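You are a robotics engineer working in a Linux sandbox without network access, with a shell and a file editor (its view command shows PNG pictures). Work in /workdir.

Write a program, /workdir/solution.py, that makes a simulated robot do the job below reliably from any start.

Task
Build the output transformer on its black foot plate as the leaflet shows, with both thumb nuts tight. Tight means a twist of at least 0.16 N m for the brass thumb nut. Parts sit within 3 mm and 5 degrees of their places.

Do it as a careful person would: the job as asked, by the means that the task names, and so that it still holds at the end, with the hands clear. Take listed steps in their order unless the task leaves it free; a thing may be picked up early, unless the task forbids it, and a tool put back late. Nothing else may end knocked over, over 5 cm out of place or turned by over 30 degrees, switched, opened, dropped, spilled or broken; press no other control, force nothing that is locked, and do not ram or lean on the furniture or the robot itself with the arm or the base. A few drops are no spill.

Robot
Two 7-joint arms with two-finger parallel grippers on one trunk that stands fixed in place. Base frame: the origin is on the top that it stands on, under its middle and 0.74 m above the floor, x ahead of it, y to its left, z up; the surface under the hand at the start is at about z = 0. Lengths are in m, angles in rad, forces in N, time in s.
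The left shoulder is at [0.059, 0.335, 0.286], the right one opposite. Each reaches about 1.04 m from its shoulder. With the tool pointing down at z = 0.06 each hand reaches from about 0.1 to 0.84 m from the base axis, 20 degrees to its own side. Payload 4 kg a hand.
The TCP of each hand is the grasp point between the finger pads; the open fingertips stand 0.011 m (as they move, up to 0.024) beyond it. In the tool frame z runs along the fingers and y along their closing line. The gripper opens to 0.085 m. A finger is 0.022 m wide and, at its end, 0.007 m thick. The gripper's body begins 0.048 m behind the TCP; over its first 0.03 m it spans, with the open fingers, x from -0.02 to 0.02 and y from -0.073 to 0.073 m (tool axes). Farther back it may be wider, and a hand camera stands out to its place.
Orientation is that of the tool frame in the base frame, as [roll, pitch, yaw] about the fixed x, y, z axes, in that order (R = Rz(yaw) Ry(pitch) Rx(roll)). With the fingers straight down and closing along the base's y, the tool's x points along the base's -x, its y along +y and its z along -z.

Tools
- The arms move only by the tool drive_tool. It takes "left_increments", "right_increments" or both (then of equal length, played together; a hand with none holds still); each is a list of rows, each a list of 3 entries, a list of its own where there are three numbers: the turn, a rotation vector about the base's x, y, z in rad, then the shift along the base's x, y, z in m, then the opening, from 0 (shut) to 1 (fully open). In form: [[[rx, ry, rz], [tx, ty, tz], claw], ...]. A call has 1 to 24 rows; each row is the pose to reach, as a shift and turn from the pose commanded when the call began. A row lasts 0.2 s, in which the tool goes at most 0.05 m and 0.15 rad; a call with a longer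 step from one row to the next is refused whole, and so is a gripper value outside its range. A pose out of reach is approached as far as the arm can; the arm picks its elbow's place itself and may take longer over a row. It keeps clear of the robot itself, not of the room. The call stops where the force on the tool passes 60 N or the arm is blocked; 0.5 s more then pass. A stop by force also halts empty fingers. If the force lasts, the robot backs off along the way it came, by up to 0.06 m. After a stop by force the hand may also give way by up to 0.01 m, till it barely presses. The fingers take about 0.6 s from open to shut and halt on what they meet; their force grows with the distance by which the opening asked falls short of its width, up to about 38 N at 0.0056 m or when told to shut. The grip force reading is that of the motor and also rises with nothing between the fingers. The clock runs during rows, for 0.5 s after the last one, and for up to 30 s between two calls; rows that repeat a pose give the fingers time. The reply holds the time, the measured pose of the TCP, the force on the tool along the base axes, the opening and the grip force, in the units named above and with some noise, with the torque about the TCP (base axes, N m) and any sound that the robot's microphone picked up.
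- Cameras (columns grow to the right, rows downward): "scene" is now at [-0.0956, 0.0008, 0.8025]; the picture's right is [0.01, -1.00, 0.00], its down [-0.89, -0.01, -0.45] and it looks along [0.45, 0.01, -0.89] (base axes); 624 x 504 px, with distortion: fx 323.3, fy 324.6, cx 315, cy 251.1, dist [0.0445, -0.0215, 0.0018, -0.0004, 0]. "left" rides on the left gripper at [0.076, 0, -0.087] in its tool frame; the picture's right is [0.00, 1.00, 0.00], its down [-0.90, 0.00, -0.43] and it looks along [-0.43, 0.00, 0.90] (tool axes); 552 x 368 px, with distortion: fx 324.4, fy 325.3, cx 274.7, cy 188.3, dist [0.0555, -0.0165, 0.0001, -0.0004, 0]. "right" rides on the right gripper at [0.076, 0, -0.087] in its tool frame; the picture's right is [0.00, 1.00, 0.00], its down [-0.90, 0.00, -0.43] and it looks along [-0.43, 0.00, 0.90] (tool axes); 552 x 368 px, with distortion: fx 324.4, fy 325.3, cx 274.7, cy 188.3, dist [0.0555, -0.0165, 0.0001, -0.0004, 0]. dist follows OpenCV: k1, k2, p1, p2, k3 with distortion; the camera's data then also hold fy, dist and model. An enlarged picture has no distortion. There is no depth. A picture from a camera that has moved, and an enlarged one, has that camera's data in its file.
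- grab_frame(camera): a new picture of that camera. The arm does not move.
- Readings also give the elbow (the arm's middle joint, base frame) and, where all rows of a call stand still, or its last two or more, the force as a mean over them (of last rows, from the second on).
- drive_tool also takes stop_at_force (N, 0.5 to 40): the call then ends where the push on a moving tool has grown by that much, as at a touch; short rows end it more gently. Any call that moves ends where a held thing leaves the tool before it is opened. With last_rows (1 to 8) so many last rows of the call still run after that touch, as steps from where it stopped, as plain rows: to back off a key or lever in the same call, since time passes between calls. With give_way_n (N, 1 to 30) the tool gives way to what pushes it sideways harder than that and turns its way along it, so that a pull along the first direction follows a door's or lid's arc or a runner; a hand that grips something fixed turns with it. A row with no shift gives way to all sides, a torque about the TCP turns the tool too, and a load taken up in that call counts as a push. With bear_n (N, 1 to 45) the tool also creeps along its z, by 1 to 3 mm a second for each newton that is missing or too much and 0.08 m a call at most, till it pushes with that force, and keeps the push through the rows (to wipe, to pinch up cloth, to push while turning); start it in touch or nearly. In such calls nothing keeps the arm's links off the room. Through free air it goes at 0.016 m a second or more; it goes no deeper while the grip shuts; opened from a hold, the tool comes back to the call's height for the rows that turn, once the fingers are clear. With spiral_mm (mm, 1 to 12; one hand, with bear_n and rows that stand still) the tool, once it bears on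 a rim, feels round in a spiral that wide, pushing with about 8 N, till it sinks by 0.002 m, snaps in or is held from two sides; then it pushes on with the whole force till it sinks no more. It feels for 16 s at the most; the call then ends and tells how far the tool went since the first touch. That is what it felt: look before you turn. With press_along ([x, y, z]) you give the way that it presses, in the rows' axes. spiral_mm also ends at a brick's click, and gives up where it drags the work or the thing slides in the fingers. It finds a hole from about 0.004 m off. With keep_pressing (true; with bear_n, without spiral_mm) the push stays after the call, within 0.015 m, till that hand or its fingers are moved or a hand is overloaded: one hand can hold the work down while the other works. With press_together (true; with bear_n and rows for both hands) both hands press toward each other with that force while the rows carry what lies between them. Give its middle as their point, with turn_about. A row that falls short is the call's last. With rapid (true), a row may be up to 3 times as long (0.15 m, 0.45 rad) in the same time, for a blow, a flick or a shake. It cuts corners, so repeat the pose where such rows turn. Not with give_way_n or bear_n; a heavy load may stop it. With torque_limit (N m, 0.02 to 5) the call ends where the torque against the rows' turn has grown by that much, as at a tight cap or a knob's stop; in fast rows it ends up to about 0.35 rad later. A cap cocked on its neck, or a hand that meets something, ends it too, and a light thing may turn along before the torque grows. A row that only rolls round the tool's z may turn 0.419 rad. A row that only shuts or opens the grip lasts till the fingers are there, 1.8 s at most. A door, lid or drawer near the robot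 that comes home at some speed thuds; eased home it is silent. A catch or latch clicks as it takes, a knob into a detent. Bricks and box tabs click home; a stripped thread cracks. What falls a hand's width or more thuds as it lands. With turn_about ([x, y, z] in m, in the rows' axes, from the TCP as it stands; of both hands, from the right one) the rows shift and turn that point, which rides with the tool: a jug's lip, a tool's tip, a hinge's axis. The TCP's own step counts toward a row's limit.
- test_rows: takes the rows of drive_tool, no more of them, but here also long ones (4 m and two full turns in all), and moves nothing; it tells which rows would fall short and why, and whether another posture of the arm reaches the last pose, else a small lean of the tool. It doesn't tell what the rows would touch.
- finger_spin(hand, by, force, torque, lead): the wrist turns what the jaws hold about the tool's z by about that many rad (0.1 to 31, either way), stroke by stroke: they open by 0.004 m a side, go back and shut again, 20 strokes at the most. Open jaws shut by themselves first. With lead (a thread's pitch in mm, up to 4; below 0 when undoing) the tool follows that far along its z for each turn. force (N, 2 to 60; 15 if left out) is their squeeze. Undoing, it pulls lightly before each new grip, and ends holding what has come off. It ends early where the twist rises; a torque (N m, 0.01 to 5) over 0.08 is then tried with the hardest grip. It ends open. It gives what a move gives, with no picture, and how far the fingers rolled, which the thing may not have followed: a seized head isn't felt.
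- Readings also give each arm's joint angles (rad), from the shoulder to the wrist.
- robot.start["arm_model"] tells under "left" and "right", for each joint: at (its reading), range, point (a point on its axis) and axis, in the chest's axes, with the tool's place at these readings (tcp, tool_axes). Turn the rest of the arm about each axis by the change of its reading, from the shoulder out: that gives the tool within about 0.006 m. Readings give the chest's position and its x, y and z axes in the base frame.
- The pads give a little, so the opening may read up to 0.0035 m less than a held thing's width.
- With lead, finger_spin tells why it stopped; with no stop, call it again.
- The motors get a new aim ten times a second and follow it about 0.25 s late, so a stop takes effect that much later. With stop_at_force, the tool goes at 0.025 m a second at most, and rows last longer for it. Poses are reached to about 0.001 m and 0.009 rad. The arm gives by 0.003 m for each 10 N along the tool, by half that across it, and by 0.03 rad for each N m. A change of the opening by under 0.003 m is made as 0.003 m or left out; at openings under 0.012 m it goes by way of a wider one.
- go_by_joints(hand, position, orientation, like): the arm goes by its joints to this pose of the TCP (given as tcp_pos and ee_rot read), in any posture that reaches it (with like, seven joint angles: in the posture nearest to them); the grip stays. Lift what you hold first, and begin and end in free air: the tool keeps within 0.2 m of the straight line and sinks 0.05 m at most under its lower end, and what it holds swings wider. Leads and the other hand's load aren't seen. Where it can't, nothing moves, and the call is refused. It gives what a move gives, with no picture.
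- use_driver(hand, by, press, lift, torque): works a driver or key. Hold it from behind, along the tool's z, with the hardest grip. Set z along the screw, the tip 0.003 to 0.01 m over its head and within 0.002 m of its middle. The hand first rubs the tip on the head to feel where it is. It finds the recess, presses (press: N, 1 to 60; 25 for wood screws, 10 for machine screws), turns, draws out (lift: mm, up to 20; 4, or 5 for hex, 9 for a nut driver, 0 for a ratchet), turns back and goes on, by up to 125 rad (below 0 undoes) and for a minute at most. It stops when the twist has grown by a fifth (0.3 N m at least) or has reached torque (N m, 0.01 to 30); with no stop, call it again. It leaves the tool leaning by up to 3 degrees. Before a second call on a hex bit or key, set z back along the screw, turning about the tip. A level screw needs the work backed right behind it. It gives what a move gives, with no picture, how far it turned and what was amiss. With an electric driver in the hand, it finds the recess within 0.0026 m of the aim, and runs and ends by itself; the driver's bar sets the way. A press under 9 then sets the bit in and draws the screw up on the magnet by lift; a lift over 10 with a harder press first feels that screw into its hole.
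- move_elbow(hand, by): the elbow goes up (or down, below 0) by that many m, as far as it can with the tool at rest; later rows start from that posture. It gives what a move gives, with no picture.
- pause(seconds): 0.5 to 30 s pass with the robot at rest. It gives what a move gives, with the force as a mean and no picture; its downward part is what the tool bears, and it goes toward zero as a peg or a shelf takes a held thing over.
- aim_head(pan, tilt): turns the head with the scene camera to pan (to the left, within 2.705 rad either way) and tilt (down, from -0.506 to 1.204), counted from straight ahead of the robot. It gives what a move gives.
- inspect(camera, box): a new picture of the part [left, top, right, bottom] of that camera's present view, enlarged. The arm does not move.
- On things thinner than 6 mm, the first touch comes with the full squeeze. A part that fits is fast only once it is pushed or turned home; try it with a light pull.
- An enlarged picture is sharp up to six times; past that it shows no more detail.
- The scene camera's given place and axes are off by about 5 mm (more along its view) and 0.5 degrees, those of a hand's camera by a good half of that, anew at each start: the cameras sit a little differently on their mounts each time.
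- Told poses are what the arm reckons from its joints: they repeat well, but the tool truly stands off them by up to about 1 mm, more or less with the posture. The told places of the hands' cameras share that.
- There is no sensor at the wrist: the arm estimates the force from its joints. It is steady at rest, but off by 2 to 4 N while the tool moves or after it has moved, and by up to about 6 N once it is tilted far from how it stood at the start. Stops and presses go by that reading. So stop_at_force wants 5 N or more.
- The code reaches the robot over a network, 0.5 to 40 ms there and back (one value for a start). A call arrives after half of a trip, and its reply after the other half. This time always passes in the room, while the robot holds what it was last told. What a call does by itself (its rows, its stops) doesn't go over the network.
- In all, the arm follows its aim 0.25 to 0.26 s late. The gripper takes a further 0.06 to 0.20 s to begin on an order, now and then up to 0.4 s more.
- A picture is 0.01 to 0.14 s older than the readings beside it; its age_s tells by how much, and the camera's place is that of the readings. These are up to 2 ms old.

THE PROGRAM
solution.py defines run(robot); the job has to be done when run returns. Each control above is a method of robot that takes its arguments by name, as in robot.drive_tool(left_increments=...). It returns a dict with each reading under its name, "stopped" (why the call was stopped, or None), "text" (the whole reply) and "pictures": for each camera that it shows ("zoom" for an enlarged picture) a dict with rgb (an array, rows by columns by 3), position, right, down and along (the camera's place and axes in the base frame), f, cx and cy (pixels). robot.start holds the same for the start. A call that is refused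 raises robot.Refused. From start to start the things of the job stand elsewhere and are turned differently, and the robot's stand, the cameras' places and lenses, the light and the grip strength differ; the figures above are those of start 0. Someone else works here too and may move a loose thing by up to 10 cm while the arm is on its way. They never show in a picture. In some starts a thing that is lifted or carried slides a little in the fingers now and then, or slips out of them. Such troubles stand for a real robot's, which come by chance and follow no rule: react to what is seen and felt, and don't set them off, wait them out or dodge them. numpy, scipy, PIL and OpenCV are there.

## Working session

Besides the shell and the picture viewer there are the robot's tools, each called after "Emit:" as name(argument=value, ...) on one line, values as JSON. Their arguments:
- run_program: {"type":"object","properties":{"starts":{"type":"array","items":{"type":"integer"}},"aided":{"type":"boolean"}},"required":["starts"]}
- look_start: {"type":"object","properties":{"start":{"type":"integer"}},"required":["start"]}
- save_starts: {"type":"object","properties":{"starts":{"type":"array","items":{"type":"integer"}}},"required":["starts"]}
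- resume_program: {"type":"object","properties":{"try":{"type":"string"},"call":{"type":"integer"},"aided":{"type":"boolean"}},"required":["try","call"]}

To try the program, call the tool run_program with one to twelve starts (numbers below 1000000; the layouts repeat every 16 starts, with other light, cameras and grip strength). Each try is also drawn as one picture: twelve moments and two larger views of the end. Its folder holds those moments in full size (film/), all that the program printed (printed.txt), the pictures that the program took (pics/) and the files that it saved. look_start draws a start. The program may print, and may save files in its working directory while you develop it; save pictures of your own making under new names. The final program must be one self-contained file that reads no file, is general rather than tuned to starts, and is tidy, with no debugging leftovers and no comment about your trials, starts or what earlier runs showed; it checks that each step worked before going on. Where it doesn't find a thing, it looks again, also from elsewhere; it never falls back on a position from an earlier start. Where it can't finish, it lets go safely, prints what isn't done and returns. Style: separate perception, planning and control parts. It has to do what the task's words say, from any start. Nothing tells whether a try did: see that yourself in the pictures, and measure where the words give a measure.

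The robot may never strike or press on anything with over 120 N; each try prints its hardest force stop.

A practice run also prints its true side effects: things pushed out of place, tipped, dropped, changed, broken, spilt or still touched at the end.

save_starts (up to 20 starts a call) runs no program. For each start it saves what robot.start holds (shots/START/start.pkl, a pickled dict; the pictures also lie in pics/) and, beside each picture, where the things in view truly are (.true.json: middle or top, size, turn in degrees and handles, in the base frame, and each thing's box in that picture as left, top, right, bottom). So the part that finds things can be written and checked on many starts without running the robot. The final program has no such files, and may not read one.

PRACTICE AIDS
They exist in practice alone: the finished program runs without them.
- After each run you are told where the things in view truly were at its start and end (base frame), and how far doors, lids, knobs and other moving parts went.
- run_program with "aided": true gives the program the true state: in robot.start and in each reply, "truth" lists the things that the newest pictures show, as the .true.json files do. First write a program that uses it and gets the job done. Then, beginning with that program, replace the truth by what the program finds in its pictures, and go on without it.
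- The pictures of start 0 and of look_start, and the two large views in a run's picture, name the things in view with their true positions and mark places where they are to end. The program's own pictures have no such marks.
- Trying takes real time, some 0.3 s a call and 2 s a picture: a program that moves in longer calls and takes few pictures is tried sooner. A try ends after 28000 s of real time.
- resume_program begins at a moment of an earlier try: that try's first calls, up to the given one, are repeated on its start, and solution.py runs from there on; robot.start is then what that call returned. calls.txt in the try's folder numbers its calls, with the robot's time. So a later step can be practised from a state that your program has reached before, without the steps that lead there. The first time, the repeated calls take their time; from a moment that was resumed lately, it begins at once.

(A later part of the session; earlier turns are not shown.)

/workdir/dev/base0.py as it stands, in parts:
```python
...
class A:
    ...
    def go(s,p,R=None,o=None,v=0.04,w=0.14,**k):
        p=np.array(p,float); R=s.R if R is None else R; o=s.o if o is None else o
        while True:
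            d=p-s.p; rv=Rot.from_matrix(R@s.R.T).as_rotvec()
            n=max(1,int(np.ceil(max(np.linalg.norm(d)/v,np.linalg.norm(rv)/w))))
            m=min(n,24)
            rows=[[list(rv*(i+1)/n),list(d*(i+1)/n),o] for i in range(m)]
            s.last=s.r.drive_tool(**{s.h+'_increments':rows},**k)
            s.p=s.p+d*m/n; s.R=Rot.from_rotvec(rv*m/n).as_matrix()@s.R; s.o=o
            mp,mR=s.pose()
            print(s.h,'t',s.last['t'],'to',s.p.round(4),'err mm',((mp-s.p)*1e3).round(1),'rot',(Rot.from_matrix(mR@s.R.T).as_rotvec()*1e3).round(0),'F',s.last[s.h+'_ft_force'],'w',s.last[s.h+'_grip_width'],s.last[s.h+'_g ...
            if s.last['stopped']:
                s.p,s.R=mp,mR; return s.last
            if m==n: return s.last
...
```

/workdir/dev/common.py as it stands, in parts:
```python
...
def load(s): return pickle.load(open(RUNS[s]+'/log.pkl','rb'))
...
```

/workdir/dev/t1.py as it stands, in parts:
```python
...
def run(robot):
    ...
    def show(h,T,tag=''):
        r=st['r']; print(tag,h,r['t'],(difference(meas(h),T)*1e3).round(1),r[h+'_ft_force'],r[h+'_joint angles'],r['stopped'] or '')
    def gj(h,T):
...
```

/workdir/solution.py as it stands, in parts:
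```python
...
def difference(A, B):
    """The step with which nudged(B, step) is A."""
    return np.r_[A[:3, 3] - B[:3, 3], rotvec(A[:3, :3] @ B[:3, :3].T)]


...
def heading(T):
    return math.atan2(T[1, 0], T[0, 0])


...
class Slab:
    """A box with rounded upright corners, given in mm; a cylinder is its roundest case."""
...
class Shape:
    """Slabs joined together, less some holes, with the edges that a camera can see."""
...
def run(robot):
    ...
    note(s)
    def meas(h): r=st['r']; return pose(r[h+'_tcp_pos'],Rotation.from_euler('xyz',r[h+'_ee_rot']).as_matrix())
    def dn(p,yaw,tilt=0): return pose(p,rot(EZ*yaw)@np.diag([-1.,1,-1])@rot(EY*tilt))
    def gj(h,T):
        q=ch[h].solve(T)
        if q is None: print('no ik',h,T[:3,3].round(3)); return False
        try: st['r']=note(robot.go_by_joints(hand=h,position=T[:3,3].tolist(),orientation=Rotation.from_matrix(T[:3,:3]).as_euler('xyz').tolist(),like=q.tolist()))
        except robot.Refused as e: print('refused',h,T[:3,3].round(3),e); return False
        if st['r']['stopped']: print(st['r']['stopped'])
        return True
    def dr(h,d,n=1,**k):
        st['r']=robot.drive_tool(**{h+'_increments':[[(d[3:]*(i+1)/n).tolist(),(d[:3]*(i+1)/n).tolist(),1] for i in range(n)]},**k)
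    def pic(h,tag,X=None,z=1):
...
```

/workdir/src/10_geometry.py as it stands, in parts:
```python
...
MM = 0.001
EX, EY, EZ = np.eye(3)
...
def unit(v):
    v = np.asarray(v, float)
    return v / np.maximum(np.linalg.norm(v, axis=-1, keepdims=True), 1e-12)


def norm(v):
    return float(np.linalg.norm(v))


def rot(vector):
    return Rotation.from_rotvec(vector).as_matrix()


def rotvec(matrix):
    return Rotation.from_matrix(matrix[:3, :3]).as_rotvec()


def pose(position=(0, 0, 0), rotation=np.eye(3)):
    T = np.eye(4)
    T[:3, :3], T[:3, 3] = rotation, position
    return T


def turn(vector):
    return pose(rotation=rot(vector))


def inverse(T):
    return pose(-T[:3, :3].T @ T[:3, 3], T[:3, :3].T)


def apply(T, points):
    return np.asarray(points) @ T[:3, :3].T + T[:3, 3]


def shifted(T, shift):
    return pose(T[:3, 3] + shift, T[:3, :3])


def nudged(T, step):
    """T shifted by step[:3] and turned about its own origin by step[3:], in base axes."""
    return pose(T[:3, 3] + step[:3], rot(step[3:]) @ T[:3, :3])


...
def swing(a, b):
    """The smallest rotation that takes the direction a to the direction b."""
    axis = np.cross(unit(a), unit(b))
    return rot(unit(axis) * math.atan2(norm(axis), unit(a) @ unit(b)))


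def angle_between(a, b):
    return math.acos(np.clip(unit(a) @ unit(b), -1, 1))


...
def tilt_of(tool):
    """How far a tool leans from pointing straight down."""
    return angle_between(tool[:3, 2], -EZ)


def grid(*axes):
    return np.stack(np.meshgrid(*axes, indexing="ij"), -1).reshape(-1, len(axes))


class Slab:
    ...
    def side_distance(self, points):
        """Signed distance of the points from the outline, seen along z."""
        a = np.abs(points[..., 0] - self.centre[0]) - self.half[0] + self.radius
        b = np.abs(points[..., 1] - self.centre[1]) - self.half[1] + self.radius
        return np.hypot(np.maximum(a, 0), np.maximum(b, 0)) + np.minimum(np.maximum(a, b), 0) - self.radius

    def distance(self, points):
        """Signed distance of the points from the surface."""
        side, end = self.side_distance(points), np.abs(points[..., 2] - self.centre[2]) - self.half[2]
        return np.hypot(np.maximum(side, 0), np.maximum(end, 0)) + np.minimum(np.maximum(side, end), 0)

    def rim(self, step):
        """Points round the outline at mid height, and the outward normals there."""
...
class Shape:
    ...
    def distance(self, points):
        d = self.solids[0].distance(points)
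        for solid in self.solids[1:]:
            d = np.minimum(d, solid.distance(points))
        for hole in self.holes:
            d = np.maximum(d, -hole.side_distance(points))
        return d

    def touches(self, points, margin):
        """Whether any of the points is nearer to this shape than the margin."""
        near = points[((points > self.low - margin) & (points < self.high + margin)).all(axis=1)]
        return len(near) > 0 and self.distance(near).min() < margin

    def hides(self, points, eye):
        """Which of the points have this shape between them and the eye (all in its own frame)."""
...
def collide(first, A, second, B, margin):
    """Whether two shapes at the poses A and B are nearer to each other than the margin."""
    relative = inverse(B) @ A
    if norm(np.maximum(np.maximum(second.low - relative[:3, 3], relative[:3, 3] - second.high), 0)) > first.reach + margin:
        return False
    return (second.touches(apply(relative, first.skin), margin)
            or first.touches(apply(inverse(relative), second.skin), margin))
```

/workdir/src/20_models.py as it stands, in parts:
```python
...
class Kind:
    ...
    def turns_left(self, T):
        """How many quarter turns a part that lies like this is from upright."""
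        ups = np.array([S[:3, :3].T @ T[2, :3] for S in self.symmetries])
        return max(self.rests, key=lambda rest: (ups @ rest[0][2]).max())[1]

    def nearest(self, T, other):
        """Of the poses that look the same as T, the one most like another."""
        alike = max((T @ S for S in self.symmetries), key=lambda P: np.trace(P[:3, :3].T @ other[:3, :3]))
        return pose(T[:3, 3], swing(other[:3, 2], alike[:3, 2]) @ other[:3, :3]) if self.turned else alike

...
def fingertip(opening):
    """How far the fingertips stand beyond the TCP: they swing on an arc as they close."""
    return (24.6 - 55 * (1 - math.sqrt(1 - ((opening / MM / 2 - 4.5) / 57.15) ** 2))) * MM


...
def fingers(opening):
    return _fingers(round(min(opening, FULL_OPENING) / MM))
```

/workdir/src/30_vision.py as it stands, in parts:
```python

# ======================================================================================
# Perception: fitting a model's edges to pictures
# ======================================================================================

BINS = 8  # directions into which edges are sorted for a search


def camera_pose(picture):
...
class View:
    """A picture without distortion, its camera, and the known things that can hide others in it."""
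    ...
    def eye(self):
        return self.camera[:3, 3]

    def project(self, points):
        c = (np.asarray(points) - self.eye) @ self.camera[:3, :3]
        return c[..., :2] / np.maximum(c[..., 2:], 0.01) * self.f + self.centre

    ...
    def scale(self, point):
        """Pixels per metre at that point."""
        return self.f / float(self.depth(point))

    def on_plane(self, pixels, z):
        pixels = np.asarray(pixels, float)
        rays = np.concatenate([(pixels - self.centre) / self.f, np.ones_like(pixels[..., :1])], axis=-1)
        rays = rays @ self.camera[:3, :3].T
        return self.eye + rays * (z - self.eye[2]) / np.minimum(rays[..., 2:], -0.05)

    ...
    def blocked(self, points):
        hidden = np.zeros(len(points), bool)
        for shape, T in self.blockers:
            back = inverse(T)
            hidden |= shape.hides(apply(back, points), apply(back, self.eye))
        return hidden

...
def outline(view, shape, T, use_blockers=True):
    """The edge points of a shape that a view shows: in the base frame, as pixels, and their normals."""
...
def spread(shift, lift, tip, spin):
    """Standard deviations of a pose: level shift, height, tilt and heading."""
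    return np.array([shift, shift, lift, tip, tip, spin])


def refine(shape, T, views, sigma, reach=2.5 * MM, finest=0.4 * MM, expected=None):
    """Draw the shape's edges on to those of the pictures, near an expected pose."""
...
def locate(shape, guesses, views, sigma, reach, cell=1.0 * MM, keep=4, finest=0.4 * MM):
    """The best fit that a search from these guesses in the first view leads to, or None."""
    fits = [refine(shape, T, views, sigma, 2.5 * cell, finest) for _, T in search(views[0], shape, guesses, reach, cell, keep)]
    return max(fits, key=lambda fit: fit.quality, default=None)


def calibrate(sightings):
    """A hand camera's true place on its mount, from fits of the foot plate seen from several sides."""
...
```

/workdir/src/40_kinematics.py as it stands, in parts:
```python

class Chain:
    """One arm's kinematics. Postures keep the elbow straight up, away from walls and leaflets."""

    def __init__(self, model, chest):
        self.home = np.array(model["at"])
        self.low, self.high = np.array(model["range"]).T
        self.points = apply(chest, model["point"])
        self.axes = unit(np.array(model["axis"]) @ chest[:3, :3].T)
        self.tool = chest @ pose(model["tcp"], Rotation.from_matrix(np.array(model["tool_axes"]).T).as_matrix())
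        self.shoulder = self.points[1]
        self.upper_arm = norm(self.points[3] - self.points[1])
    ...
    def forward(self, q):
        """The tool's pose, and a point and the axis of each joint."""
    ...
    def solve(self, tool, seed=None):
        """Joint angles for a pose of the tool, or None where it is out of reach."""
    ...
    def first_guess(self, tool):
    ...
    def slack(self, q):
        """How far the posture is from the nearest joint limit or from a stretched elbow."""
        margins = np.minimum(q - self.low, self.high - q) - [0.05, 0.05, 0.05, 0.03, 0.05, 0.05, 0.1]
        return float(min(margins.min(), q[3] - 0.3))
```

```bash
cd /workdir; python - <<'E'
p='src/30_vision.py'; s=open(p).read()
s=s.replace('''    def project(self, points):''','''    def relative_to(self, T):
        """The same picture, with all places reckoned in the frame T."""
        view, back = copy.copy(self), inverse(T)
        view.camera, view.blockers = back @ self.camera, [(shape, back @ P) for shape, P in self.blockers]
        return view

    def project(self, points):''')
s=s.replace('''        return self.eye + rays * (z - self.eye[2]) / np.minimum(rays[..., 2:], -0.05)''',
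'''        toward = math.copysign(1, z - self.eye[2])
        return self.eye + rays * abs(z - self.eye[2]) / np.maximum(toward * rays[..., 2:], 0.05)''')
s=s.replace('''        for shape, T in self.blockers:
            back = inverse(T)
            hidden |= shape.hides(apply(back, points), apply(back, self.eye))
''','''        rays = points - self.eye
        for shape, T in self.blockers:
            share = np.clip(rays @ (T[:3, 3] - self.eye) / (rays * rays).sum(axis=1), 0, 1)
            near = ~hidden & (np.linalg.norm(self.eye + share[:, None] * rays - T[:3, 3], axis=1) < shape.reach)
            if near.any():
                back = inverse(T)
                hidden[near] = shape.hides(apply(back, points[near]), apply(back, self.eye))
''')
open(p,'w').write(s)
E
cat > src/35_world.py <<'E'


# ======================================================================================
# Perception: where the parts are
# ======================================================================================

class Thing:
    """Something with a place, and the room to be left round it."""

    def __init__(self, shape, T, margin=0.0):
        self.shape, self.T, self.margin = shape, T, margin


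class Part(Thing):
    def __init__(self, kind, T):
        super().__init__(kind.shape, T, 1.5 * MM)
        self.kind = kind


class World:
    """What has been seen of the bench."""

    def __init__(self):
        self.board = self.foot = None
        self.surfaces = [Thing(TABLE, pose())]
        self.furniture = [Thing(MAST, pose(), 0.015)]
        self.stands, self.loose, self.built = [], [], []

    def things(self, besides=None):
        everything = self.surfaces + self.furniture + self.stands + self.built + self.loose
        return [thing for thing in everything if thing is not besides]

    def blockers(self, besides=None):
        return [(thing.shape, thing.T) for thing in self.built + self.loose if thing is not besides]

    def past_board(self, point):
        """How far a point lies beyond the board's rim (negative on the board), and the way outward there."""
        local = apply(inverse(self.board.T), point)
        beyond = np.abs(local[:2]) - BOARD.high[:2]
        axis = int(beyond.argmax())
        return float(beyond[axis]), self.board.T[:3, axis] * math.copysign(1, local[axis])

    def floor(self, point):
        """The height of the level surface under a point."""
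        tops = [s.shape.high[2] for s in self.stands if s.shape.solids[0].side_distance(apply(inverse(s.T), point)) < 0]
        return max(tops, default=BOARD_TOP * MM if self.past_board(point)[0] < 0 else 0.0)


def resting_poses(kind, point, world, rests, spin_step=0.14):
    """Ways in which a part with its middle over that point can lie: level, or aslant on the board's rim."""
    beyond, outward = world.past_board(point)
    poses = []
    for rest in rests:
        spins = [0.0] if kind.turned and rest is UPRIGHT else np.arange(0, math.pi, spin_step)
        if not any(np.allclose(rot(EZ * math.pi) @ rest, rest @ S[:3, :3], atol=1e-6) for S in kind.symmetries):
            spins = np.arange(0, 2 * math.pi, spin_step)
        for spin in spins:
            R = rot(EZ * spin) @ rest
            height, reach = kind.height(R), float((kind.shape.skin @ R.T @ outward).max())
            floors = {world.floor(point)} | ({0.0, BOARD_TOP * MM} if abs(beyond) < reach else set())
            poses += [pose([*point[:2], floor + height], R) for floor in floors]
            if -0.01 < beyond < reach + 0.01:
                for run in (1.8 * reach, 1.2 * reach):
                    slanted = rot(np.cross(EZ, outward) * math.asin(min(BOARD_TOP * MM / run, 0.8))) @ R
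                    poses.append(pose([*point[:2], kind.height(slanted)], slanted))
    return poses


def levelled(kind, fit, views, world):
    """The fit again with the part lying level, if the pictures allow that."""
    up = fit.T[2, :3]
    axis = np.eye(3)[np.abs(up).argmax()]
    if kind.turned and not axis[2]:
        axis = unit(up * [1, 1, 0])
    R = swing(fit.T[:3, :3] @ axis * np.sign(axis @ up), EZ) @ fit.T[:3, :3]
    if angle_between(R[2], up) > 0.05 + 1.5 * MM / kind.shape.reach:
        return fit
    height = world.floor(fit.T[:3, 3]) + kind.height(R)
    lift = 0.7 * MM if abs(height - fit.T[2, 3]) < 4 * MM else 6 * MM
    level = pose(views[-1].on_plane(views[-1].project(fit.T[:3, 3]), height) if lift < MM else fit.T[:3, 3], R)
    again = refine(kind.shape, level, views, spread(5 * MM, lift, 0.003, 0.1), 1.5 * MM)
    return again if again.quality > fit.quality - 0.06 else fit


LOOSE = spread(0.01, 0.006, 0.15, 0.2)
SURE, LIKELY = 0.7, 0.5


def follow(kind, T, views, world, reach=0.015):
    """Find a part near where it was last seen; the newest picture comes first. None if it isn't there."""
    best = locate(kind.shape, [nudged(T, np.r_[0, 0, 0, EZ * a]) for a in (0, -0.1, 0.1)], views, LOOSE, reach, keep=2)
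    if best is None or best.quality < SURE:
        guesses = resting_poses(kind, T[:3, 3], world, [rest for rest, _ in kind.rests])
        other = locate(kind.shape, guesses, views, LOOSE, reach, keep=6)
        best = max(filter(None, (best, other)), key=lambda fit: fit.quality, default=None)
    if best is None or best.quality < LIKELY:
        return None
    best = levelled(kind, best, views, world)
    best.T = kind.nearest(best.T, T)
    return best


HELD = np.array([4 * MM, 1.2 * MM, 2 * MM, 0.015, 0.1, 0.015])


def find_in_hand(kind, expected, views):
    """Find a held part in pictures reckoned in the tool's frame. It may have slid or swung between the pads."""
    best = refine(kind.shape, expected, views, HELD, 2.0 * MM)
    if best.quality < SURE:
        pivot = pose(EZ * (fingertip(kind.size[1]) - 4 * MM))
        guesses = [shifted(pivot @ turn(EY * a) @ inverse(pivot) @ expected, EZ * z * MM)
                   for a in np.radians(np.arange(-32, 33, 4)) for z in (-3, 0, 3, 6, 10)]
        other = locate(kind.shape, guesses, views, HELD, 0.012, keep=6)
        best = other if other is not None and other.quality > best.quality else best
    return best
E
cat > src/45_planner.py <<'E'


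TRAVEL_HEIGHT = 0.142  # of the lowest point of hand and load: over the studs and their nuts
READY = 0.06           # how far behind a grip the hand stops to look
FINGER_ROOM, PALM_ROOM, LINK_RADIUS = 1.0 * MM, 5 * MM, 0.055
RELEASE = 6 * MM       # how much wider than a part the jaws open to let go of it
STEEPEST = 1.1


def tool_down(yaw, lean=0.0):
    return rot(EZ * yaw) @ np.diag([-1.0, 1.0, -1.0]) @ rot(EY * lean)


def backed_off(tool, distance):
    return shifted(tool, -distance * tool[:3, 2])


def aloft(tool, opening, load=None):
    """The tool's pose raised, if need be, to the height at which it travels."""
    shapes = [(fingers(opening), tool), (PALM, tool)] + ([(load.shape, tool @ load.T)] if load else [])
    lowest = min(apply(T, shape.skin)[:, 2].min() for shape, T in shapes)
    return shifted(tool, EZ * max(0.0, TRAVEL_HEIGHT - lowest))


class Grip:
    """A way to take a part: the arm, its tool's pose, the part's width there and how far the jaws open."""

    def __init__(self, arm, tool, width, opening, cost):
        self.arm, self.tool, self.width, self.opening, self.cost = arm, tool, width, opening, cost


class Placing:
    """A way to put a held part down: its pose there, and how far above that the fingers must let go."""

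    def __init__(self, T, drop, cost):
        self.T, self.drop, self.cost = T, drop, cost


class Planner:
    """Chooses grips, places and routes that are within reach and clear of everything known."""

    def __init__(self, world, arms):
        self.world, self.arms = world, arms
        self.bases = [Thing(ARM_BASE, pose(arm.chain.shoulder * [1, 1, 0]), 0.015) for arm in arms]

    def hand_clear(self, tool, opening, besides=None, load=None, extra=0.0):
        shapes = [(fingers(opening), tool, FINGER_ROOM), (PALM, tool, PALM_ROOM)]
        if load:
            shapes.append((load.shape, tool @ load.T, FINGER_ROOM))
        return not any(collide(shape, T, thing.shape, thing.T,
                               room + thing.margin + (0 if thing in self.world.surfaces else extra))
                       for thing in self.world.things(besides) + self.bases for shape, T, room in shapes)

    def links_clear(self, arm, joints):
        _, points, _ = arm.chain.forward(joints)
        shares = np.linspace(0, 1, 9)[:, None]
        links = np.vstack([points[1] + shares[3:] * (points[3] - points[1]), points[3] + shares * (points[5] - points[3])])
        other = self.arms[1 - self.arms.index(arm)]
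        if np.linalg.norm(links[:, None] - other.parked_points, axis=2).min() < LINK_RADIUS + 0.1:
            return False
        return not any(thing.shape.touches(apply(inverse(thing.T), links), LINK_RADIUS + thing.margin)
                       for thing in self.world.furniture)

    def posture(self, arm, *tools):
        """Joint angles for the first pose, if the arm can pass through all of them; else None."""
        first = joints = arm.chain.solve(tools[0])
        for tool in tools[1:]:
            joints = None if joints is None else arm.chain.solve(tool, joints)
        if joints is None or not (self.links_clear(arm, first) and self.links_clear(arm, joints)):
            return None
        return first

    def effort(self, arm, start, joints):
        """A cost for a long way and for a posture near the arm's limits."""
        return 0.08 * np.abs(joints - start).max() + 2 * max(0.0, 0.25 - arm.chain.slack(joints))

    def line_clear(self, start, end, opening, besides=None, load=None):
        count = math.ceil(norm(end[:3, 3] - start[:3, 3]) / 0.015)
        return all(self.hand_clear(shifted(start, (end[:3, 3] - start[:3, 3]) * (i + 1) / count), opening, besides, load)
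                   for i in range(count))

    def plan(self, part, goals, lean, shunned=()):
        """The best grip from which the part can be put at one of the goals, or None."""
        best = None
        for cost, R, width in sorted(self.orientations(part, goals, lean), key=lambda item: item[0]):
            if best and cost + 0.15 >= best.cost:
                break
            for arm in self.arms:
                if any(g.arm is arm and norm(rotvec(g.tool[:3, :3].T @ R)) < 0.2 for g in shunned):
                    continue
                for grip, joints in itertools.islice(self.grips(arm, part, R, width), 3):
                    grip.cost += cost
                    if best and grip.cost >= best.cost:
                        break
                    placing = self.placing(arm, joints, part, inverse(grip.tool) @ part.T, width, goals, lean)
                    if placing:
                        grip.cost += placing.cost
                        best = grip if best is None or grip.cost < best.cost else best
                        break
        return best

    @staticmethod
    def orientations(part, goals, lean):
        """The tool's orientations with the pads flat on the part, each with a cost for leaning and the width."""
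        kind, R = part.kind, part.T[:3, :3]
        downs = np.unique(np.round([-(goal @ S)[2, :3] for goal in goals for S in kind.symmetries], 3), axis=0)
        if kind.turned:
            across = np.cross(EZ, R[:, 2]) if abs(R[2, 2]) < 0.995 else np.cross(EX, R[:, 2])
            closings = [(rot(R[:, 2] * a) @ unit(across), kind.size[1]) for a in np.radians(np.arange(0, 360, 15))]
        else:
            closings = [(s * R @ axis, kind.size @ axis) for axis in kind.closings for s in SIDES]
        for y, width in closings:
            square = R[:, 2] if abs(R[:, 2] @ y) < 0.5 else R[:, 1]
            for angle in np.radians(np.arange(0, 360, 7.5)):
                z = rot(y * angle) @ square
                taking, giving = angle_between(z, -EZ), math.acos(min(1.0, (downs @ (R.T @ z)).max()))
                if taking < STEEPEST and giving < lean:
                    yield 1.5 * taking ** 2 + 1.5 * giving ** 2 + 2 * giving, np.column_stack([np.cross(y, z), y, z]), width

    def grips(self, arm, part, R, width):
        """Grips in that orientation that are clear and within reach, the deepest and most central first."""
        kind = part.kind
        middle = pose(part.T[:3, 3] - R[:, 2] * (fingertip(width) - kind.depths[0]), R)
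        ready = backed_off(middle, READY)
        joints = self.posture(arm, aloft(ready, FULL_OPENING), ready, middle)
        if joints is None or not self.hand_clear(ready, width, part):
            return
        options = [(0.2 * k + abs(x) * 50 + c, depth, x, min(width + gap, FULL_OPENING), extra)
                   for k, depth in enumerate(kind.depths) for x in np.array([0, -4, 4, -8, 8]) * MM
                   for gap, extra, c in ((12 * MM, 5 * MM, 0), (10 * MM, 0, 0.4), (5 * MM, 0, 1.0))]
        for cost, depth, x, opening, extra in sorted(options):
            tool = shifted(middle, R[:, 2] * (depth - kind.depths[0]) + R[:, 0] * x)
            if not (self.hand_clear(tool, width, part) and self.hand_clear(tool, opening, part, extra=extra)):
                continue
            ready = backed_off(tool, READY)
            if (self.line_clear(tool, ready, opening, part) and self.line_clear(ready, aloft(ready, opening), opening, part)
                    and self.line_clear(tool, aloft(tool, width), width, part)):
                yield Grip(arm, tool, width, opening, cost + self.effort(arm, arm.joints, joints)), joints

    def placing(self, arm, joints, part, hold, width, goals, lean):
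        """The best way to put a part, held like that, at one of the goals; or None."""
        options = []
        for T in (goal @ S for goal in goals for S in part.kind.symmetries):
            tool = T @ inverse(hold)
            guess = arm.chain.first_guess(tool) if tilt_of(tool) < lean else None
            if guess is not None:
                options.append((self.effort(arm, joints, guess) + 3 * tilt_of(tool) ** 2, T, tool))
        for cost, T, tool in sorted(options, key=lambda item: item[0])[:24]:
            high = aloft(tool, width, Thing(part.shape, hold))
            reached = self.posture(arm, high, tool)
            if reached is None or arm.chain.slack(reached) < 0.08:
                continue
            for drop in np.arange(0, 7.1) * MM:
                low = shifted(tool, EZ * drop)
                if self.hand_clear(low, width, part) and self.hand_clear(low, width + RELEASE, part):
                    if self.line_clear(low, high, width + RELEASE, part):
                        return Placing(T, drop, cost + 30 * drop)
                    break
        return None

    def resting_places(self, part):
        """Poses on free, level spots in front of both arms, in which the part lies nearer to upright."""
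        kind, world = part.kind, self.world
        spots = []
        for spot in grid(np.arange(0.15, 0.5, 0.02), np.arange(-0.2, 0.21, 0.02), [0.0]):
            spot[2] = world.floor(spot)
            rooms = [thing.shape.distance(apply(inverse(thing.T), spot + EZ * z)) - thing.margin
                     for thing in world.things(part) if thing not in world.surfaces for z in (0.01, 0.06)]
            room = min(min(rooms), abs(world.past_board(spot)[0]) + 0.02) - kind.shape.reach
            if room > 0.022:
                spots.append((min(room, 0.06) - 0.1 * norm(spot[:2] - [0.3, 0]), spot))
        chosen = []
        for _, spot in sorted(spots, key=lambda item: -item[0]):
            if len(chosen) < 3 and all(norm(spot - other) > 0.07 for other in chosen):
                chosen.append(spot)
        wanted = max(0, kind.turns_left(part.T) - 1)
        spins = [0.0] if kind.turned else np.arange(0, 2 * math.pi, math.pi / 4)
        return [pose(spot + EZ * kind.height(rest), rot(EZ * spin) @ rest)
                for spot in chosen for rest, turns in kind.rests if turns == wanted for spin in spins]

    def route(self, arm, tool):
        """Postures that take the arm to a pose without touching anything, the last being the goal; or None."""
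        start, goal = arm.joints, arm.chain.solve(tool)
        if goal is None:
            return None
        for rise, pull in ((0, 0), (0.04, 0), (0.04, 0.08), (0.1, 0.04), (0.18, 0.06), (0.26, 0.1)):
            for vias in ([(start + goal) / 2], [start, goal]) if rise else ([],):
                path = [start] + [self.raised(arm, q, rise, pull) for q in vias] + [goal]
                if all(q is not None for q in path) and all(self.sweep_clear(arm, a, b) for a, b in zip(path, path[1:])):
                    return path[1:]
        return None

    @staticmethod
    def raised(arm, joints, rise, pull):
        tool = arm.chain.forward(joints)[0]
        inward = (arm.chain.shoulder - tool[:3, 3]) * [1, 1, 0]
        return arm.chain.solve(shifted(tool, EZ * rise + unit(inward) * np.clip(norm(inward) - 0.3, 0, pull)), joints)

    def sweep_clear(self, arm, start, end):
        length = np.abs(end - start) @ [0.6, 0.6, 0.4, 0.5, 0.3, 0.3, 0.1]
        for share in np.linspace(0, 1, math.ceil(length / 0.02) + 1)[1:-1]:
            joints = start + share * (end - start)
            extra = min(0.012, 0.15 * length * min(share, 1 - share) - 0.004)
            if not (self.links_clear(arm, joints)
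                    and self.hand_clear(arm.chain.forward(joints)[0], arm.opening, load=arm.load, extra=extra)):
                return False
        return True

    def vantage(self, arm, point, distance, yaws, lean=0.0):
        """The handiest clear pose from which the arm's camera sees a point from that far; or None."""
        options = []
        for yaw in yaws:
            R = tool_down(yaw, lean)
            sight = arm.mount[:3, 3] + distance * unit([-0.35, 0, 1])
            tool = aloft(pose(point - R @ sight, R), arm.opening)
            joints = self.posture(arm, tool)
            if joints is not None and self.hand_clear(tool, arm.opening, extra=0.015):
                options.append((self.effort(arm, arm.joints, joints), tool))
        return min(options, key=lambda item: item[0])[1] if options else None
E
python - <<'E'
p='/workdir/src/40_kinematics.py'; s=open(p).read()
s=s.replace('''

class Chain:''','''

# ======================================================================================
# Planning
# ======================================================================================

class Chain:''',1)
open(p,'w').write(s)
E
head -12 src/40_kinematics.py
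```

```text
# ======================================================================================
# Planning
# ======================================================================================

class Chain:
    """One arm's kinematics. Postures keep the elbow straight up, away from walls and leaflets."""

    def __init__(self, model, chest):
        self.home = np.array(model["at"])
        self.low, self.high = np.array(model["range"]).T
```

```bash
cd /workdir; cat > src/50_arm.py <<'E'


# ======================================================================================
# Control: the robot's arms and cameras
# ======================================================================================

ROW_TIME, MOST_ROWS = 0.2, 24


class Setback(Exception):
    """Something went wrong that another attempt may put right."""


class Link:
    """The robot and its latest readings."""

    def __init__(self, robot):
        self.robot, self.readings = robot, robot.start

    def call(self, name, **arguments):
        try:
            reply = getattr(self.robot, name)(**arguments)
        except self.robot.Refused as refusal:
            raise Setback(f"{name} was refused: {refusal}") from refusal
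        if "left_tcp_pos" in reply:
            self.readings = reply
        return reply

    def enlarge(self, camera, wide, points, margin):
        """A picture of that part of a camera's wide view which holds the points."""
        pixels = wide.project(points)
        middle = (pixels.min(axis=0) + pixels.max(axis=0)) / 2
        extent = np.ptp(pixels, axis=0) + 2 * margin * wide.scale(points.mean(axis=0))
        half = np.clip((extent / wide.size).max(), 1 / 6, 1) * wide.size / 2
        middle = np.clip(middle, half, wide.size - half)
        box = np.round(np.r_[middle - half, middle + half]).astype(int).tolist()
        return self.call("inspect", camera=camera, box=box)["pictures"]["zoom"]


class Arm:
    """One arm with its hand and camera."""

    def __init__(self, link, side):
        self.link, self.side = link, side
        start = link.robot.start
        self.chain = Chain(start["arm_model"][side], pose(start["chest position"], np.array(start["chest axes"]).T))
        self.wide = View(start["pictures"][side])
        self.mount = inverse(self.tool) @ self.wide.camera
        self.correction = np.eye(4)
        self.claw, self.load, self.parked = 1.0, None, False
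        self.parking = np.array([0.1 * self.chain.axes[0, 2], -0.2, 0, 1.45, 0, 1.2, 0])
        tool, points, _ = self.chain.forward(self.parking)
        self.parked_points = np.vstack([np.linspace(a, b, 6) for a, b in
                                        itertools.pairwise([points[1], points[3], points[5], tool[:3, 3]])])

    def reading(self, name):
        return self.link.readings[f"{self.side}_{name}"]

    @property
    def tool(self):
        return pose(self.reading("tcp_pos"), Rotation.from_euler("xyz", self.reading("ee_rot")).as_matrix())

    @property
    def joints(self):
        return np.array(self.reading("joint angles"))

    @property
    def opening(self):
        return self.reading("grip_width")

    def drive(self, steps, **options):
        """Play steps (shift and turn from where the call begins); returns why it stopped, if it did."""
        rows = [[step[3:].tolist(), step[:3].tolist(), self.claw] for step in steps]
        self.parked = False
        return self.link.call("drive_tool", **{f"{self.side}_increments": rows}, **options)["stopped"]

    def glide(self, target, speed=0.12, **options):
        """Go in a straight line, easing in and out; returns why it stopped short, if it did."""
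        step = difference(target, self.tool)
        count = max(1, math.ceil(max(norm(step[:3]) / speed, norm(step[3:]) / 0.4) / ROW_TIME))
        shares = np.arange(count + 1) / count
        if not options:
            shares = shares * shares * (3 - 2 * shares)
        for first in range(0, count, MOST_ROWS):
            stopped = self.drive([step * (s - shares[first]) for s in shares[first + 1:first + 1 + MOST_ROWS]], **options)
            if stopped:
                return stopped
        return None

    def move(self, target, speed=0.12):
        """Glide through free air."""
        stopped = self.glide(target, speed)
        if stopped or norm(difference(target, self.tool)[:3]) > 4 * MM:
            raise Setback(f"the {self.side} arm stopped short: {stopped}")

    def swing_to(self, joints, tool=None):
        """Go by the joints, in stages where the arm swings far round its base."""
        start = self.joints
        count = max(1, math.ceil(abs(joints[0] - start[0]) / 1.1))
        self.parked = False
        for i in range(1, count + 1):
            like = start + (joints - start) * i / count
            T = tool if i == count and tool is not None else self.chain.forward(like)[0]
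            stopped = self.link.call("go_by_joints", hand=self.side, position=T[:3, 3].tolist(), like=like.tolist(),
                                     orientation=Rotation.from_matrix(T[:3, :3]).as_euler("xyz").tolist())["stopped"]
            if stopped:
                raise Setback(f"the {self.side} arm stopped short: {stopped}")

    def set_jaws(self, opening):
        self.claw = min(1.0, opening / FULL_OPENING)
        self.drive([np.zeros(6)])

    def look(self, points, margin, blockers=()):
        """An enlarged view of the points, with the hand and its load among what may hide them."""
        tool = self.tool
        self.wide.camera = tool @ self.mount @ self.correction
        picture = self.link.enlarge(self.side, self.wide, np.atleast_2d(points), margin)
        return View(picture, self.correction, [*blockers, (fingers(self.opening), tool)])
E
cat > src/60_builder.py <<'E'


# ======================================================================================
# Control: building the transformer
# ======================================================================================

ATTEMPTS = 8
HOVER = 2.5 * MM
TOUCH = 7  # N
ON_FOOT = spread(2 * MM, 1.5 * MM, 0.003, 0.01)


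class Builder:
    def __init__(self, robot):
        self.link = Link(robot)
        self.arms = [Arm(self.link, side) for side in ("left", "right")]
        self.world = World()
        self.planner = Planner(self.world, self.arms)

    # ---- getting about

    def rise(self, arm):
        high = aloft(arm.tool, arm.opening, arm.load)
        if high[2, 3] > arm.tool[2, 3] + 2 * MM:
            arm.move(high)

    def park(self, arm):
        if not arm.parked:
            self.rise(arm)
            joints = np.r_[arm.parking[:6], np.clip(arm.joints[6], -2.8, 2.8)]
            if arm.tool[2, 3] < 0.3:
                raised = self.planner.raised(arm, arm.joints, 0.32 - arm.tool[2, 3], 0.1)
                if raised is not None and not self.planner.sweep_clear(arm, arm.joints, joints):
                    arm.swing_to(raised)
            arm.swing_to(joints)
            arm.parked = True

    def travel(self, arm, tool):
        """Take the tool to a pose at travelling height, with the other arm out of the way."""
        self.park(self.arms[1 - self.arms.index(arm)])
        self.rise(arm)
        path = self.planner.route(arm, tool)
        if path is None:
            raise Setback("there is no clear way")
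        for joints in path[:-1]:
            arm.swing_to(joints)
        arm.swing_to(path[-1], tool)

    def approach(self, arm, tool):
        """Take the tool to a pose: straight if that is near, else by way of the travelling height."""
        step = difference(tool, arm.tool)
        if norm(step[:3]) > 0.1 or norm(step[3:]) > 0.12 or not self.planner.line_clear(
                pose(arm.tool[:3, 3], tool[:3, :3]), tool, arm.opening, load=arm.load):
            self.travel(arm, aloft(tool, arm.opening, arm.load))
        if norm(difference(tool, arm.tool)) > MM:
            arm.move(tool)

    def look_at(self, arm, shape, T, margin, besides=None):
        load = [(arm.load.shape, arm.tool @ arm.load.T)] if arm.load else []
        return arm.look(apply(T, shape.corners), margin, self.world.blockers(besides) + load)

    # ---- getting ready

    def calibrate_camera(self, arm):
        """Look at the foot plate from several sides to learn how the hand's camera truly sits."""
        foot, sightings = self.world.foot, []
        middle = apply(foot.T, EZ * 0.05)
        outward = math.atan2(*(middle - arm.chain.shoulder)[1::-1])
        for yaw, lean, distance in ((1.1, 0, 0.3), (2.0, 0.25, 0.26), (3.1, -0.2, 0.28), (4.2, 0.1, 0.25), (5.1, -0.1, 0.3)):
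            tool = self.planner.vantage(arm, middle, distance, outward + yaw + np.array([0, -0.3, 0.3]), lean)
            if tool is not None:
                self.travel(arm, tool)
                view = self.look_at(arm, FOOT, foot.T, 0.008, foot)
                guesses = [nudged(foot.T, np.r_[EZ * z, EZ * a]) for z in (-0.006, 0, 0.006) for a in (-0.02, 0, 0.02)]
                fit = locate(FOOT, guesses, [view], spread(0.02, 0.02, 0.02, 0.05), 0.02, keep=3, finest=0.5 * MM)
                if fit is not None and fit.quality > LIKELY:
                    sightings.append((view, fit))
        if len(sightings) < 3:
            raise Setback(f"the {arm.side} camera doesn't make out the foot plate")
        arm.correction, T = calibrate(sightings)
        for view, _ in sightings:
            view.camera = view.told @ arm.correction
        arm.correction, foot.T = calibrate([(view, refine(FOOT, T, [view], spread(0.02, 0.02, 0.02, 0.05), 1.5 * MM, 0.5 * MM))
                                            for view, _ in sightings])

    # ---- taking a part

    def choose_grip(self, part, seat, shunned):
        """A grip for building the part in, or else one for laying it down where that can be had."""
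        planner, kind = self.planner, part.kind
        grip = planner.plan(part, [seat], kind.lean, shunned)
        grip = grip or planner.plan(part, planner.resting_places(part), STEEPEST, shunned)
        if grip is None:
            raise Setback(f"there is no way to grip the {kind.name}")
        return grip

    def sight(self, arm, part, earlier=()):
        """Look at a loose part and correct its pose; returns the views that show it where it is now."""
        view = self.look_at(arm, part.shape, part.T, 0.012 if earlier else 0.02, part)
        fit = follow(part.kind, part.T, [view], self.world)
        if fit is None:
            self.world.loose.remove(part)
            raise Setback(f"the {part.kind.name} is no longer where it was")
        both = follow(part.kind, fit.T, [view, *earlier], self.world, 0.004) if earlier else None
        if both is not None and both.quality > fit.quality - 0.15:
            part.T = both.T
            return [view, *earlier]
        part.T = fit.T
        return [view]

    def take(self, part, seat, shunned):
        """Close in on a part, looking at it on the way, and lift it; returns the arm that holds it."""
        views, arm = [], None
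        for _ in range(6):
            grip, planned = self.choose_grip(part, seat, shunned), part.T
            views, arm = views if grip.arm is arm else [], grip.arm
            ready = backed_off(grip.tool, READY)
            if not views:
                self.travel(arm, self.aside(arm, aloft(ready, grip.opening)))
                arm.set_jaws(FULL_OPENING)
                views = self.sight(arm, part)
                continue
            if not self.planner.hand_clear(ready, arm.opening):
                arm.set_jaws(grip.opening)
            self.approach(arm, ready)
            views = self.sight(arm, part, views[:2])
            tool = part.T @ inverse(planned) @ grip.tool
            if len(views) > 1 and norm(difference(part.T, planned) * [1, 1, 1, 0.04, 0.04, 0.04]) < 4 * MM \
                    and self.planner.hand_clear(tool, grip.opening, part, extra=-0.5 * MM) \
                    and self.planner.hand_clear(shifted(tool, EZ * 0.4 * MM), grip.width, part, extra=-0.5 * MM):
                break
        else:
            raise Setback(f"the {part.kind.name} can't be pinned down")
        try:
            self.grasp(arm, part, tool, grip)
        except Setback:
            shunned.append(grip)
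            raise
        return arm

    def aside(self, arm, tool):
        """A clear pose a little to the side of this one, for a view from another angle."""
        for distance in (0.045, -0.045, 0.02, -0.02):
            beside = shifted(tool, unit(tool[:3, 1] * [1, 1, 0]) * distance)
            if self.planner.posture(arm, beside) is not None and self.planner.hand_clear(beside, FULL_OPENING, extra=0.01):
                return beside
        return tool

    def grasp(self, arm, part, tool, grip):
        arm.claw = grip.opening / FULL_OPENING
        arm.move(backed_off(tool, 0.03), 0.08)
        touched = arm.glide(tool, 0.025, stop_at_force=TOUCH + 2)
        if touched and norm(difference(tool, arm.tool)[:3]) > 2 * MM:
            arm.glide(backed_off(tool, READY))
            raise Setback(f"the fingers met something over the {part.kind.name}")
        arm.set_jaws(0)
        if not -4 * MM < arm.opening - grip.width < 2 * MM:
            arm.set_jaws(grip.opening)
            arm.glide(backed_off(tool, READY))
            raise Setback(f"the jaws didn't close on the {part.kind.name}")
        self.world.loose.remove(part)
        part.T = inverse(arm.tool) @ part.T
        part.T[1, 3] = 0
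        arm.load, arm.grip_width = part, grip.width
        arm.move(shifted(arm.tool, EZ * 0.02), 0.05)
        self.rise(arm)
        self.check_load(arm)

    def check_load(self, arm):
        """Measure how the held part sits in the hand."""
        part = arm.load
        if arm.opening < arm.grip_width - 5 * MM:
            raise Setback(f"the {part.kind.name} has slipped out")
        view = arm.look(apply(arm.tool @ part.T, part.shape.corners), 0.008)
        fit = find_in_hand(part.kind, part.T, [view.relative_to(arm.tool)])
        if fit.quality < 0.35:
            raise Setback(f"the {part.kind.name} isn't seen in the hand")
        part.T = part.kind.nearest(fit.T, part.T)
        return view

    # ---- putting a part down

    def let_go(self, arm):
        part, arm.load = arm.load, None
        part.T = arm.tool @ part.T
        arm.set_jaws(arm.grip_width + RELEASE)
        arm.move(shifted(arm.tool, EZ * 0.02), 0.05)
        self.rise(arm)
        return part

    def lay_down(self, arm):
        """Put the held part on a free spot, as near to upright as the grip allows."""
        part = arm.load
        lying = Part(part.kind, arm.tool @ part.T)
        placing = self.planner.placing(arm, arm.joints, lying, part.T, arm.grip_width,
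                                       self.planner.resting_places(lying), STEEPEST)
        if placing is None:
            raise Setback(f"there is no place to lay the {part.kind.name} down")
        self.approach(arm, shifted(placing.T, EZ * 0.02) @ inverse(part.T))
        self.check_load(arm)
        arm.move(shifted(placing.T, EZ * (placing.drop + 0.006)) @ inverse(part.T), 0.05)
        arm.glide(shifted(placing.T, EZ * (placing.drop - 0.5 * MM)) @ inverse(part.T), 0.01, stop_at_force=TOUCH)
        self.world.loose.append(self.let_go(arm))
        part.T = placing.T

    def reference(self, step):
        """The thing by which a step's part is aimed, and the part's seat relative to it."""
        if step.kind in (WASHER, RED_COIL, YELLOW_COIL):
            return self.world.built[1], inverse(STEPS[0].seat) @ step.seat
        return self.world.foot, step.seat

    def landmarks(self, step):
        """Groups of points to look at when aiming, in the foot plate's frame."""
        if step.kind in (SPACER, NUT):
            return [step.seat[:3, 3] * EX + grid([0.0], [0.0], np.array([STUD_TOP - 20, STUD_TOP]) * MM)]
        if step.kind in (CLAMP, TERMINAL):
            return [grid([s * STUD_X], [0], [STUD_TOP - 20, STUD_TOP]) * MM for s in SIDES]
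        return [grid([-58, 58], [-25, 25], [15, 20]) * MM if step.kind is CORE else
                grid([-58, 58], [-15, 15], [60, STUD_TOP]) * MM if step.kind is BAR else
                grid([-42, 42], [-12, 12], [50, 71]) * MM]

    def view_landmarks(self, arm, step, tool, besides):
        """Views of the place where a part goes, from either side of the tool's last line of approach."""
        views = []
        for k, points in enumerate(self.landmarks(step)):
            points = apply(self.world.foot.T, points)
            for side in SIDES[::1 - 2 * k]:
                sight = tool[:3, :3] @ unit([-0.22, 0.24 * side, 1])
                eye = apply(tool, arm.mount[:3, 3])
                middle = points.mean(axis=0)
                self.approach(arm, shifted(tool, middle + sight * (eye[2] - middle[2]) / sight[2] - eye))
                load = [(arm.load.shape, arm.tool @ arm.load.T)] if arm.load else []
                views.append(arm.look(points, 0.012, self.world.blockers(besides) + load))
        return views

    def build_in(self, arm, step):
        """Aim the held part at its place, slide it home and let go; False if the grip doesn't allow that."""
        part, world = arm.load, self.world
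        reference, seat = self.reference(step)
        placing = self.planner.placing(arm, arm.joints, part, part.T, arm.grip_width, [reference.T @ seat], part.kind.lean)
        if placing is None:
            return False
        seat = inverse(reference.T) @ placing.T
        high = aloft(placing.T @ inverse(part.T), arm.opening, part)
        fit = refine(reference.shape, reference.T, self.view_landmarks(arm, step, high, reference), ON_FOOT)
        if fit.quality < 0.3:
            raise Setback(f"the place for the {part.kind.name} isn't seen")
        reference.T = fit.T
        self.check_load(arm)
        entry = shifted(reference.T @ seat, EZ * (step.travel + HOVER))
        arm.move(aloft(entry @ inverse(part.T), arm.opening, part))
        arm.move(entry @ inverse(part.T), 0.08)
        for _ in range(4):
            self.check_load(arm)
            if norm(difference(entry, arm.tool @ part.T) * [1, 1, 0.2, 0.03, 0.03, 0.03]) < 0.25 * MM:
                break
            arm.move(entry @ inverse(part.T), 0.02)
        if step.kind is NUT:
            self.screw_on(arm, reference.T @ seat)
        else:
            home = shifted(reference.T @ seat, EZ * (placing.drop or -0.3 * MM)) @ inverse(part.T)
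            arm.glide(shifted(entry, -EZ * min(HOVER + 0.006, entry[2, 3] - (home @ part.T)[2, 3])) @ inverse(part.T), 0.008, stop_at_force=TOUCH)
            if arm.tool[2, 3] - home[2, 3] > 0.5 * MM:
                arm.glide(home, 0.02, stop_at_force=TOUCH)
            if arm.tool[2, 3] - home[2, 3] > 1.5 * MM:
                raise Setback(f"the {part.kind.name} doesn't go home")
        self.let_go(arm)
        part.T = reference.T @ seat
        world.built.append(part)
        arm.set_jaws(FULL_OPENING)
        fit = refine(part.shape, part.T, self.view_landmarks(arm, step, arm.tool, part)[:2], spread(2 * MM, 2 * MM, 0.02, 0.03))
        print("   seated", part.kind.name, round(fit.quality, 2), difference(fit.T, part.T) * 1000)
        if step.kind is CORE:
            part.T = fit.T
        return True

    def screw_on(self, arm, seat):
        arm.glide(shifted(seat, EZ * 0.002) @ inverse(arm.load.T), 0.005, stop_at_force=5)
        for _ in range(4):
            print("   nut height", (arm.tool @ arm.load.T)[2, 3] - seat[2, 3])
            reply = self.link.call("finger_spin", hand=arm.side, by=25, force=20, torque=0.25, lead=1.0)
            print(reply["text"][:600])
            if reply["stopped"]:
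                break

    # ---- the whole job

    def do_step(self, step):
        shunned = []
        for _ in range(ATTEMPTS):
            reference, seat = self.reference(step)
            part = self.find(step.kind)
            arm = self.take(part, reference.T @ seat, shunned)
            if self.build_in(arm, step):
                return
            self.lay_down(arm)

    def find(self, kind):
        return min((p for p in self.world.loose if p.kind is kind), key=lambda p: norm(p.T[:3, 3] - self.world.foot.T[:3, 3]))

    def unfold(self):
        for arm in self.arms:
            arm.move(shifted(arm.tool, [-0.04, 0, max(0.0, 0.38 - arm.tool[2, 3])]))
        for arm in self.arms:
            self.park(arm)
E
cat > dev/hook.py <<'E'


# ---- development hooks (not part of the final program)
import pickle, time, traceback, os
np.set_printoptions(precision=2, suppress=True, linewidth=200)
DEV = dict(n=0, fits=[], t0=time.time(), link=None, truth={})
def _draw(view, shape, T, text):
    w = 480; s = w / view.rgb.shape[1]
    im = cv2.resize(np.clip(view.rgb, 0, 255).astype(np.uint8), None, fx=s, fy=s, interpolation=cv2.INTER_AREA)
    if T is not None:
        for u in outline(view, shape, T)[1]:
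            cv2.circle(im, tuple(np.round(((u + .5) * s - .5) * 16).astype(int).tolist()), 10, (255, 0, 255), -1, cv2.LINE_AA, 4)
    cv2.putText(im, text, (2, 12), 0, .42, (0, 0, 0), 3); cv2.putText(im, text, (2, 12), 0, .42, (255, 255, 255), 1)
    os.makedirs('fits', exist_ok=True); cv2.imwrite('fits/%03d.jpg' % DEV['n'], im[..., ::-1]); DEV['n'] += 1
def say(*a):
    print('%6.1f' % DEV['link'].readings['t'], *a)
_depth = [0]
def _wrap_fit(name, get):
    f = globals()[name]
    def g(*a, **k):
        _depth[0] += 1; t = time.time()
        try: r = f(*a, **k)
        finally: _depth[0] -= 1
        if not _depth[0]:
            shape, T0, views = get(a)
            n0 = DEV['n']
            for v in views[:4]: _draw(v, shape, T0 if r is None else r.T, '%d %s q%.2f' % (DEV['n'], name, -1 if r is None else r.quality))
            if r is None: say('  ', name, '#%d' % n0, None)
            else: say('  ', name, '#%d' % n0, 'q%.2f n%d' % (r.quality, r.count), 'at', r.T[:3, 3] * 1e3, 'moved', difference(r.T, T0) * 1e3, '%.1fs' % (time.time() - t))
        return r
    globals()[name] = g
_wrap_fit('refine', lambda a: (a[0], a[1], a[2]))
_wrap_fit('locate', lambda a: (a[0], a[1][len(a[1]) // 2], a[2]))
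_wrap_fit('follow', lambda a: (a[0].shape, a[1], a[2][:1]))
_wrap_fit('find_in_hand', lambda a: (a[0].shape, a[1], a[2]))
_call = Link.call
def _logged(self, name, **k):
    DEV['link'] = self; DEV['calls'] = DEV.get('calls', 0) + 1
    r = _call(self, name, **k)
    for t in r.get('truth', []): DEV['truth'][(t['name'], tuple(t['centre']))] = t
    if name in ('drive_tool', 'go_by_joints', 'finger_spin'):
        h = k.get('hand') or ('left' if 'left_increments' in k else 'right')
        opts = {a: b for a, b in k.items() if a in ('stop_at_force', 'bear_n', 'spiral_mm')}
        if r['stopped'] or opts or VERBOSE:
            say('     [%d]' % DEV['calls'], name, h[0], opts or '', np.array(r[h + '_tcp_pos']) * 1e3, 'F', r[h + '_ft_force'], 'w', r[h + '_grip_width'], 'q3 %.2f' % r[h + '_joint angles'][2], r['stopped'] or '')
    return r
Link.call = _logged
_plan = Planner.plan
def _plan_logged(self, part, goals, lean, shunned=()):
    t = time.time(); g = _plan(self, part, goals, lean, shunned)
    say('   plan', part.kind.name, len(goals), None if g is None else (g.arm.side, 'cost %.2f' % g.cost, 'tilt %.0f' % math.degrees(tilt_of(g.tool)), 'yaw %.0f' % math.degrees(heading(g.tool)), 'open %.0f' % (g.opening * 1e3), (inverse(g.tool) @ part.T)[:3, 3] * 1e3), '%.1fs' % (time.time() - t))
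    return g
Planner.plan = _plan_logged
_init = Setback.__init__
def _setback(self, *a):
    _init(self, *a); say('!! SETBACK', *a)
Setback.__init__ = _setback
VERBOSE = False
E
cat > dev/aided.py <<'E'
VERBOSE = True
NAMES = {'brass thumb nut': NUT, 'brown terminal board': TERMINAL, 'ceramic spacer': SPACER, 'core bar': BAR, 'insulating washer': WASHER,
         'red coil': RED_COIL, 'yellow coil': YELLOW_COIL, 'steel clamp': CLAMP, 'three-legged core': CORE}
def truth_survey(b):
    b.link.call('aim_head', pan=0.1, tilt=1.15); b.link.call('grab_frame', camera='scene')
    T = list(DEV['truth'].values()); w = b.world
    c = [t['centre'] for t in T if t['name'] == 'steel clamp'][0]; B = np.array([c[0] - 0.075, c[1] - 0.09, 0]); R = rot(EZ * -math.pi / 2)
    w.board = Thing(BOARD, pose(B, R)); w.surfaces.append(w.board)
    w.foot = Thing(FOOT, pose(B + [-0.06, 0, 0], R)); w.built.append(w.foot)
    w.furniture.append(Thing(WALL, pose(B + [0, -0.66, 0], rot(EZ * math.pi)), 0.02))
    for t in T:
        if t['name'] in NAMES:
            k = NAMES[t['name']]; p = np.array(t['centre']) + EZ * {CLAMP: 0.003, TERMINAL: -0.003}.get(k, 0)
            w.loose.append(Part(k, pose(p, rot(EZ * math.radians(t['yaw'])))))
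            if k in (WASHER, CLAMP, TERMINAL):
                w.stands.append(Thing(Shape([Slab(k.size[0] * 800, k.size[1] * 1000 - 12, 0, 23)]), pose(p * [1, 1, 0], R)))
        if t['name'] == 'transformer leaflet':
            Rz = rot(EZ * math.radians(t['yaw']))
            w.furniture.append(Thing(LEAFLET, pose(np.array(t['centre']) * [1, 1, 0] - Rz[:, 1] * 0.0965, Rz @ rot(EX * 1.03)), 0.008))
    say([p.kind.name for p in w.loose])
def run(robot):
    b = Builder(robot); DEV['link'] = b.link
    try:
        b.unfold(); truth_survey(b)
        for arm in b.arms:
            b.calibrate_camera(arm); say('cal', difference(arm.correction, np.eye(4)) * 1e3, b.world.foot.T[:3, 3] * 1e3)
        for step in STEPS:
            say('STEP', step.kind.name); b.do_step(step)
    except Exception:
        traceback.print_exc(file=__import__('sys').stdout)
    say('real %.0f s' % (time.time() - DEV['t0']))
E
cat > build.sh <<'E'
#!/bin/bash
# build.sh [extra files]: concatenates src/*.py (and extras) into solution.py
cd /workdir; cat src/*.py "$@" > solution.py; python -m py_compile solution.py && wc -l solution.py
E
chmod +x build.sh; ./build.sh dev/hook.py dev/aided.py; python -c "
import time;t=time.time();import solution;print(time.time()-t, len(solution.PALM.skin), len(solution.fingers(0.03).skin))"
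```

```text
1526 solution.py
1.0603923797607422 403 516
```

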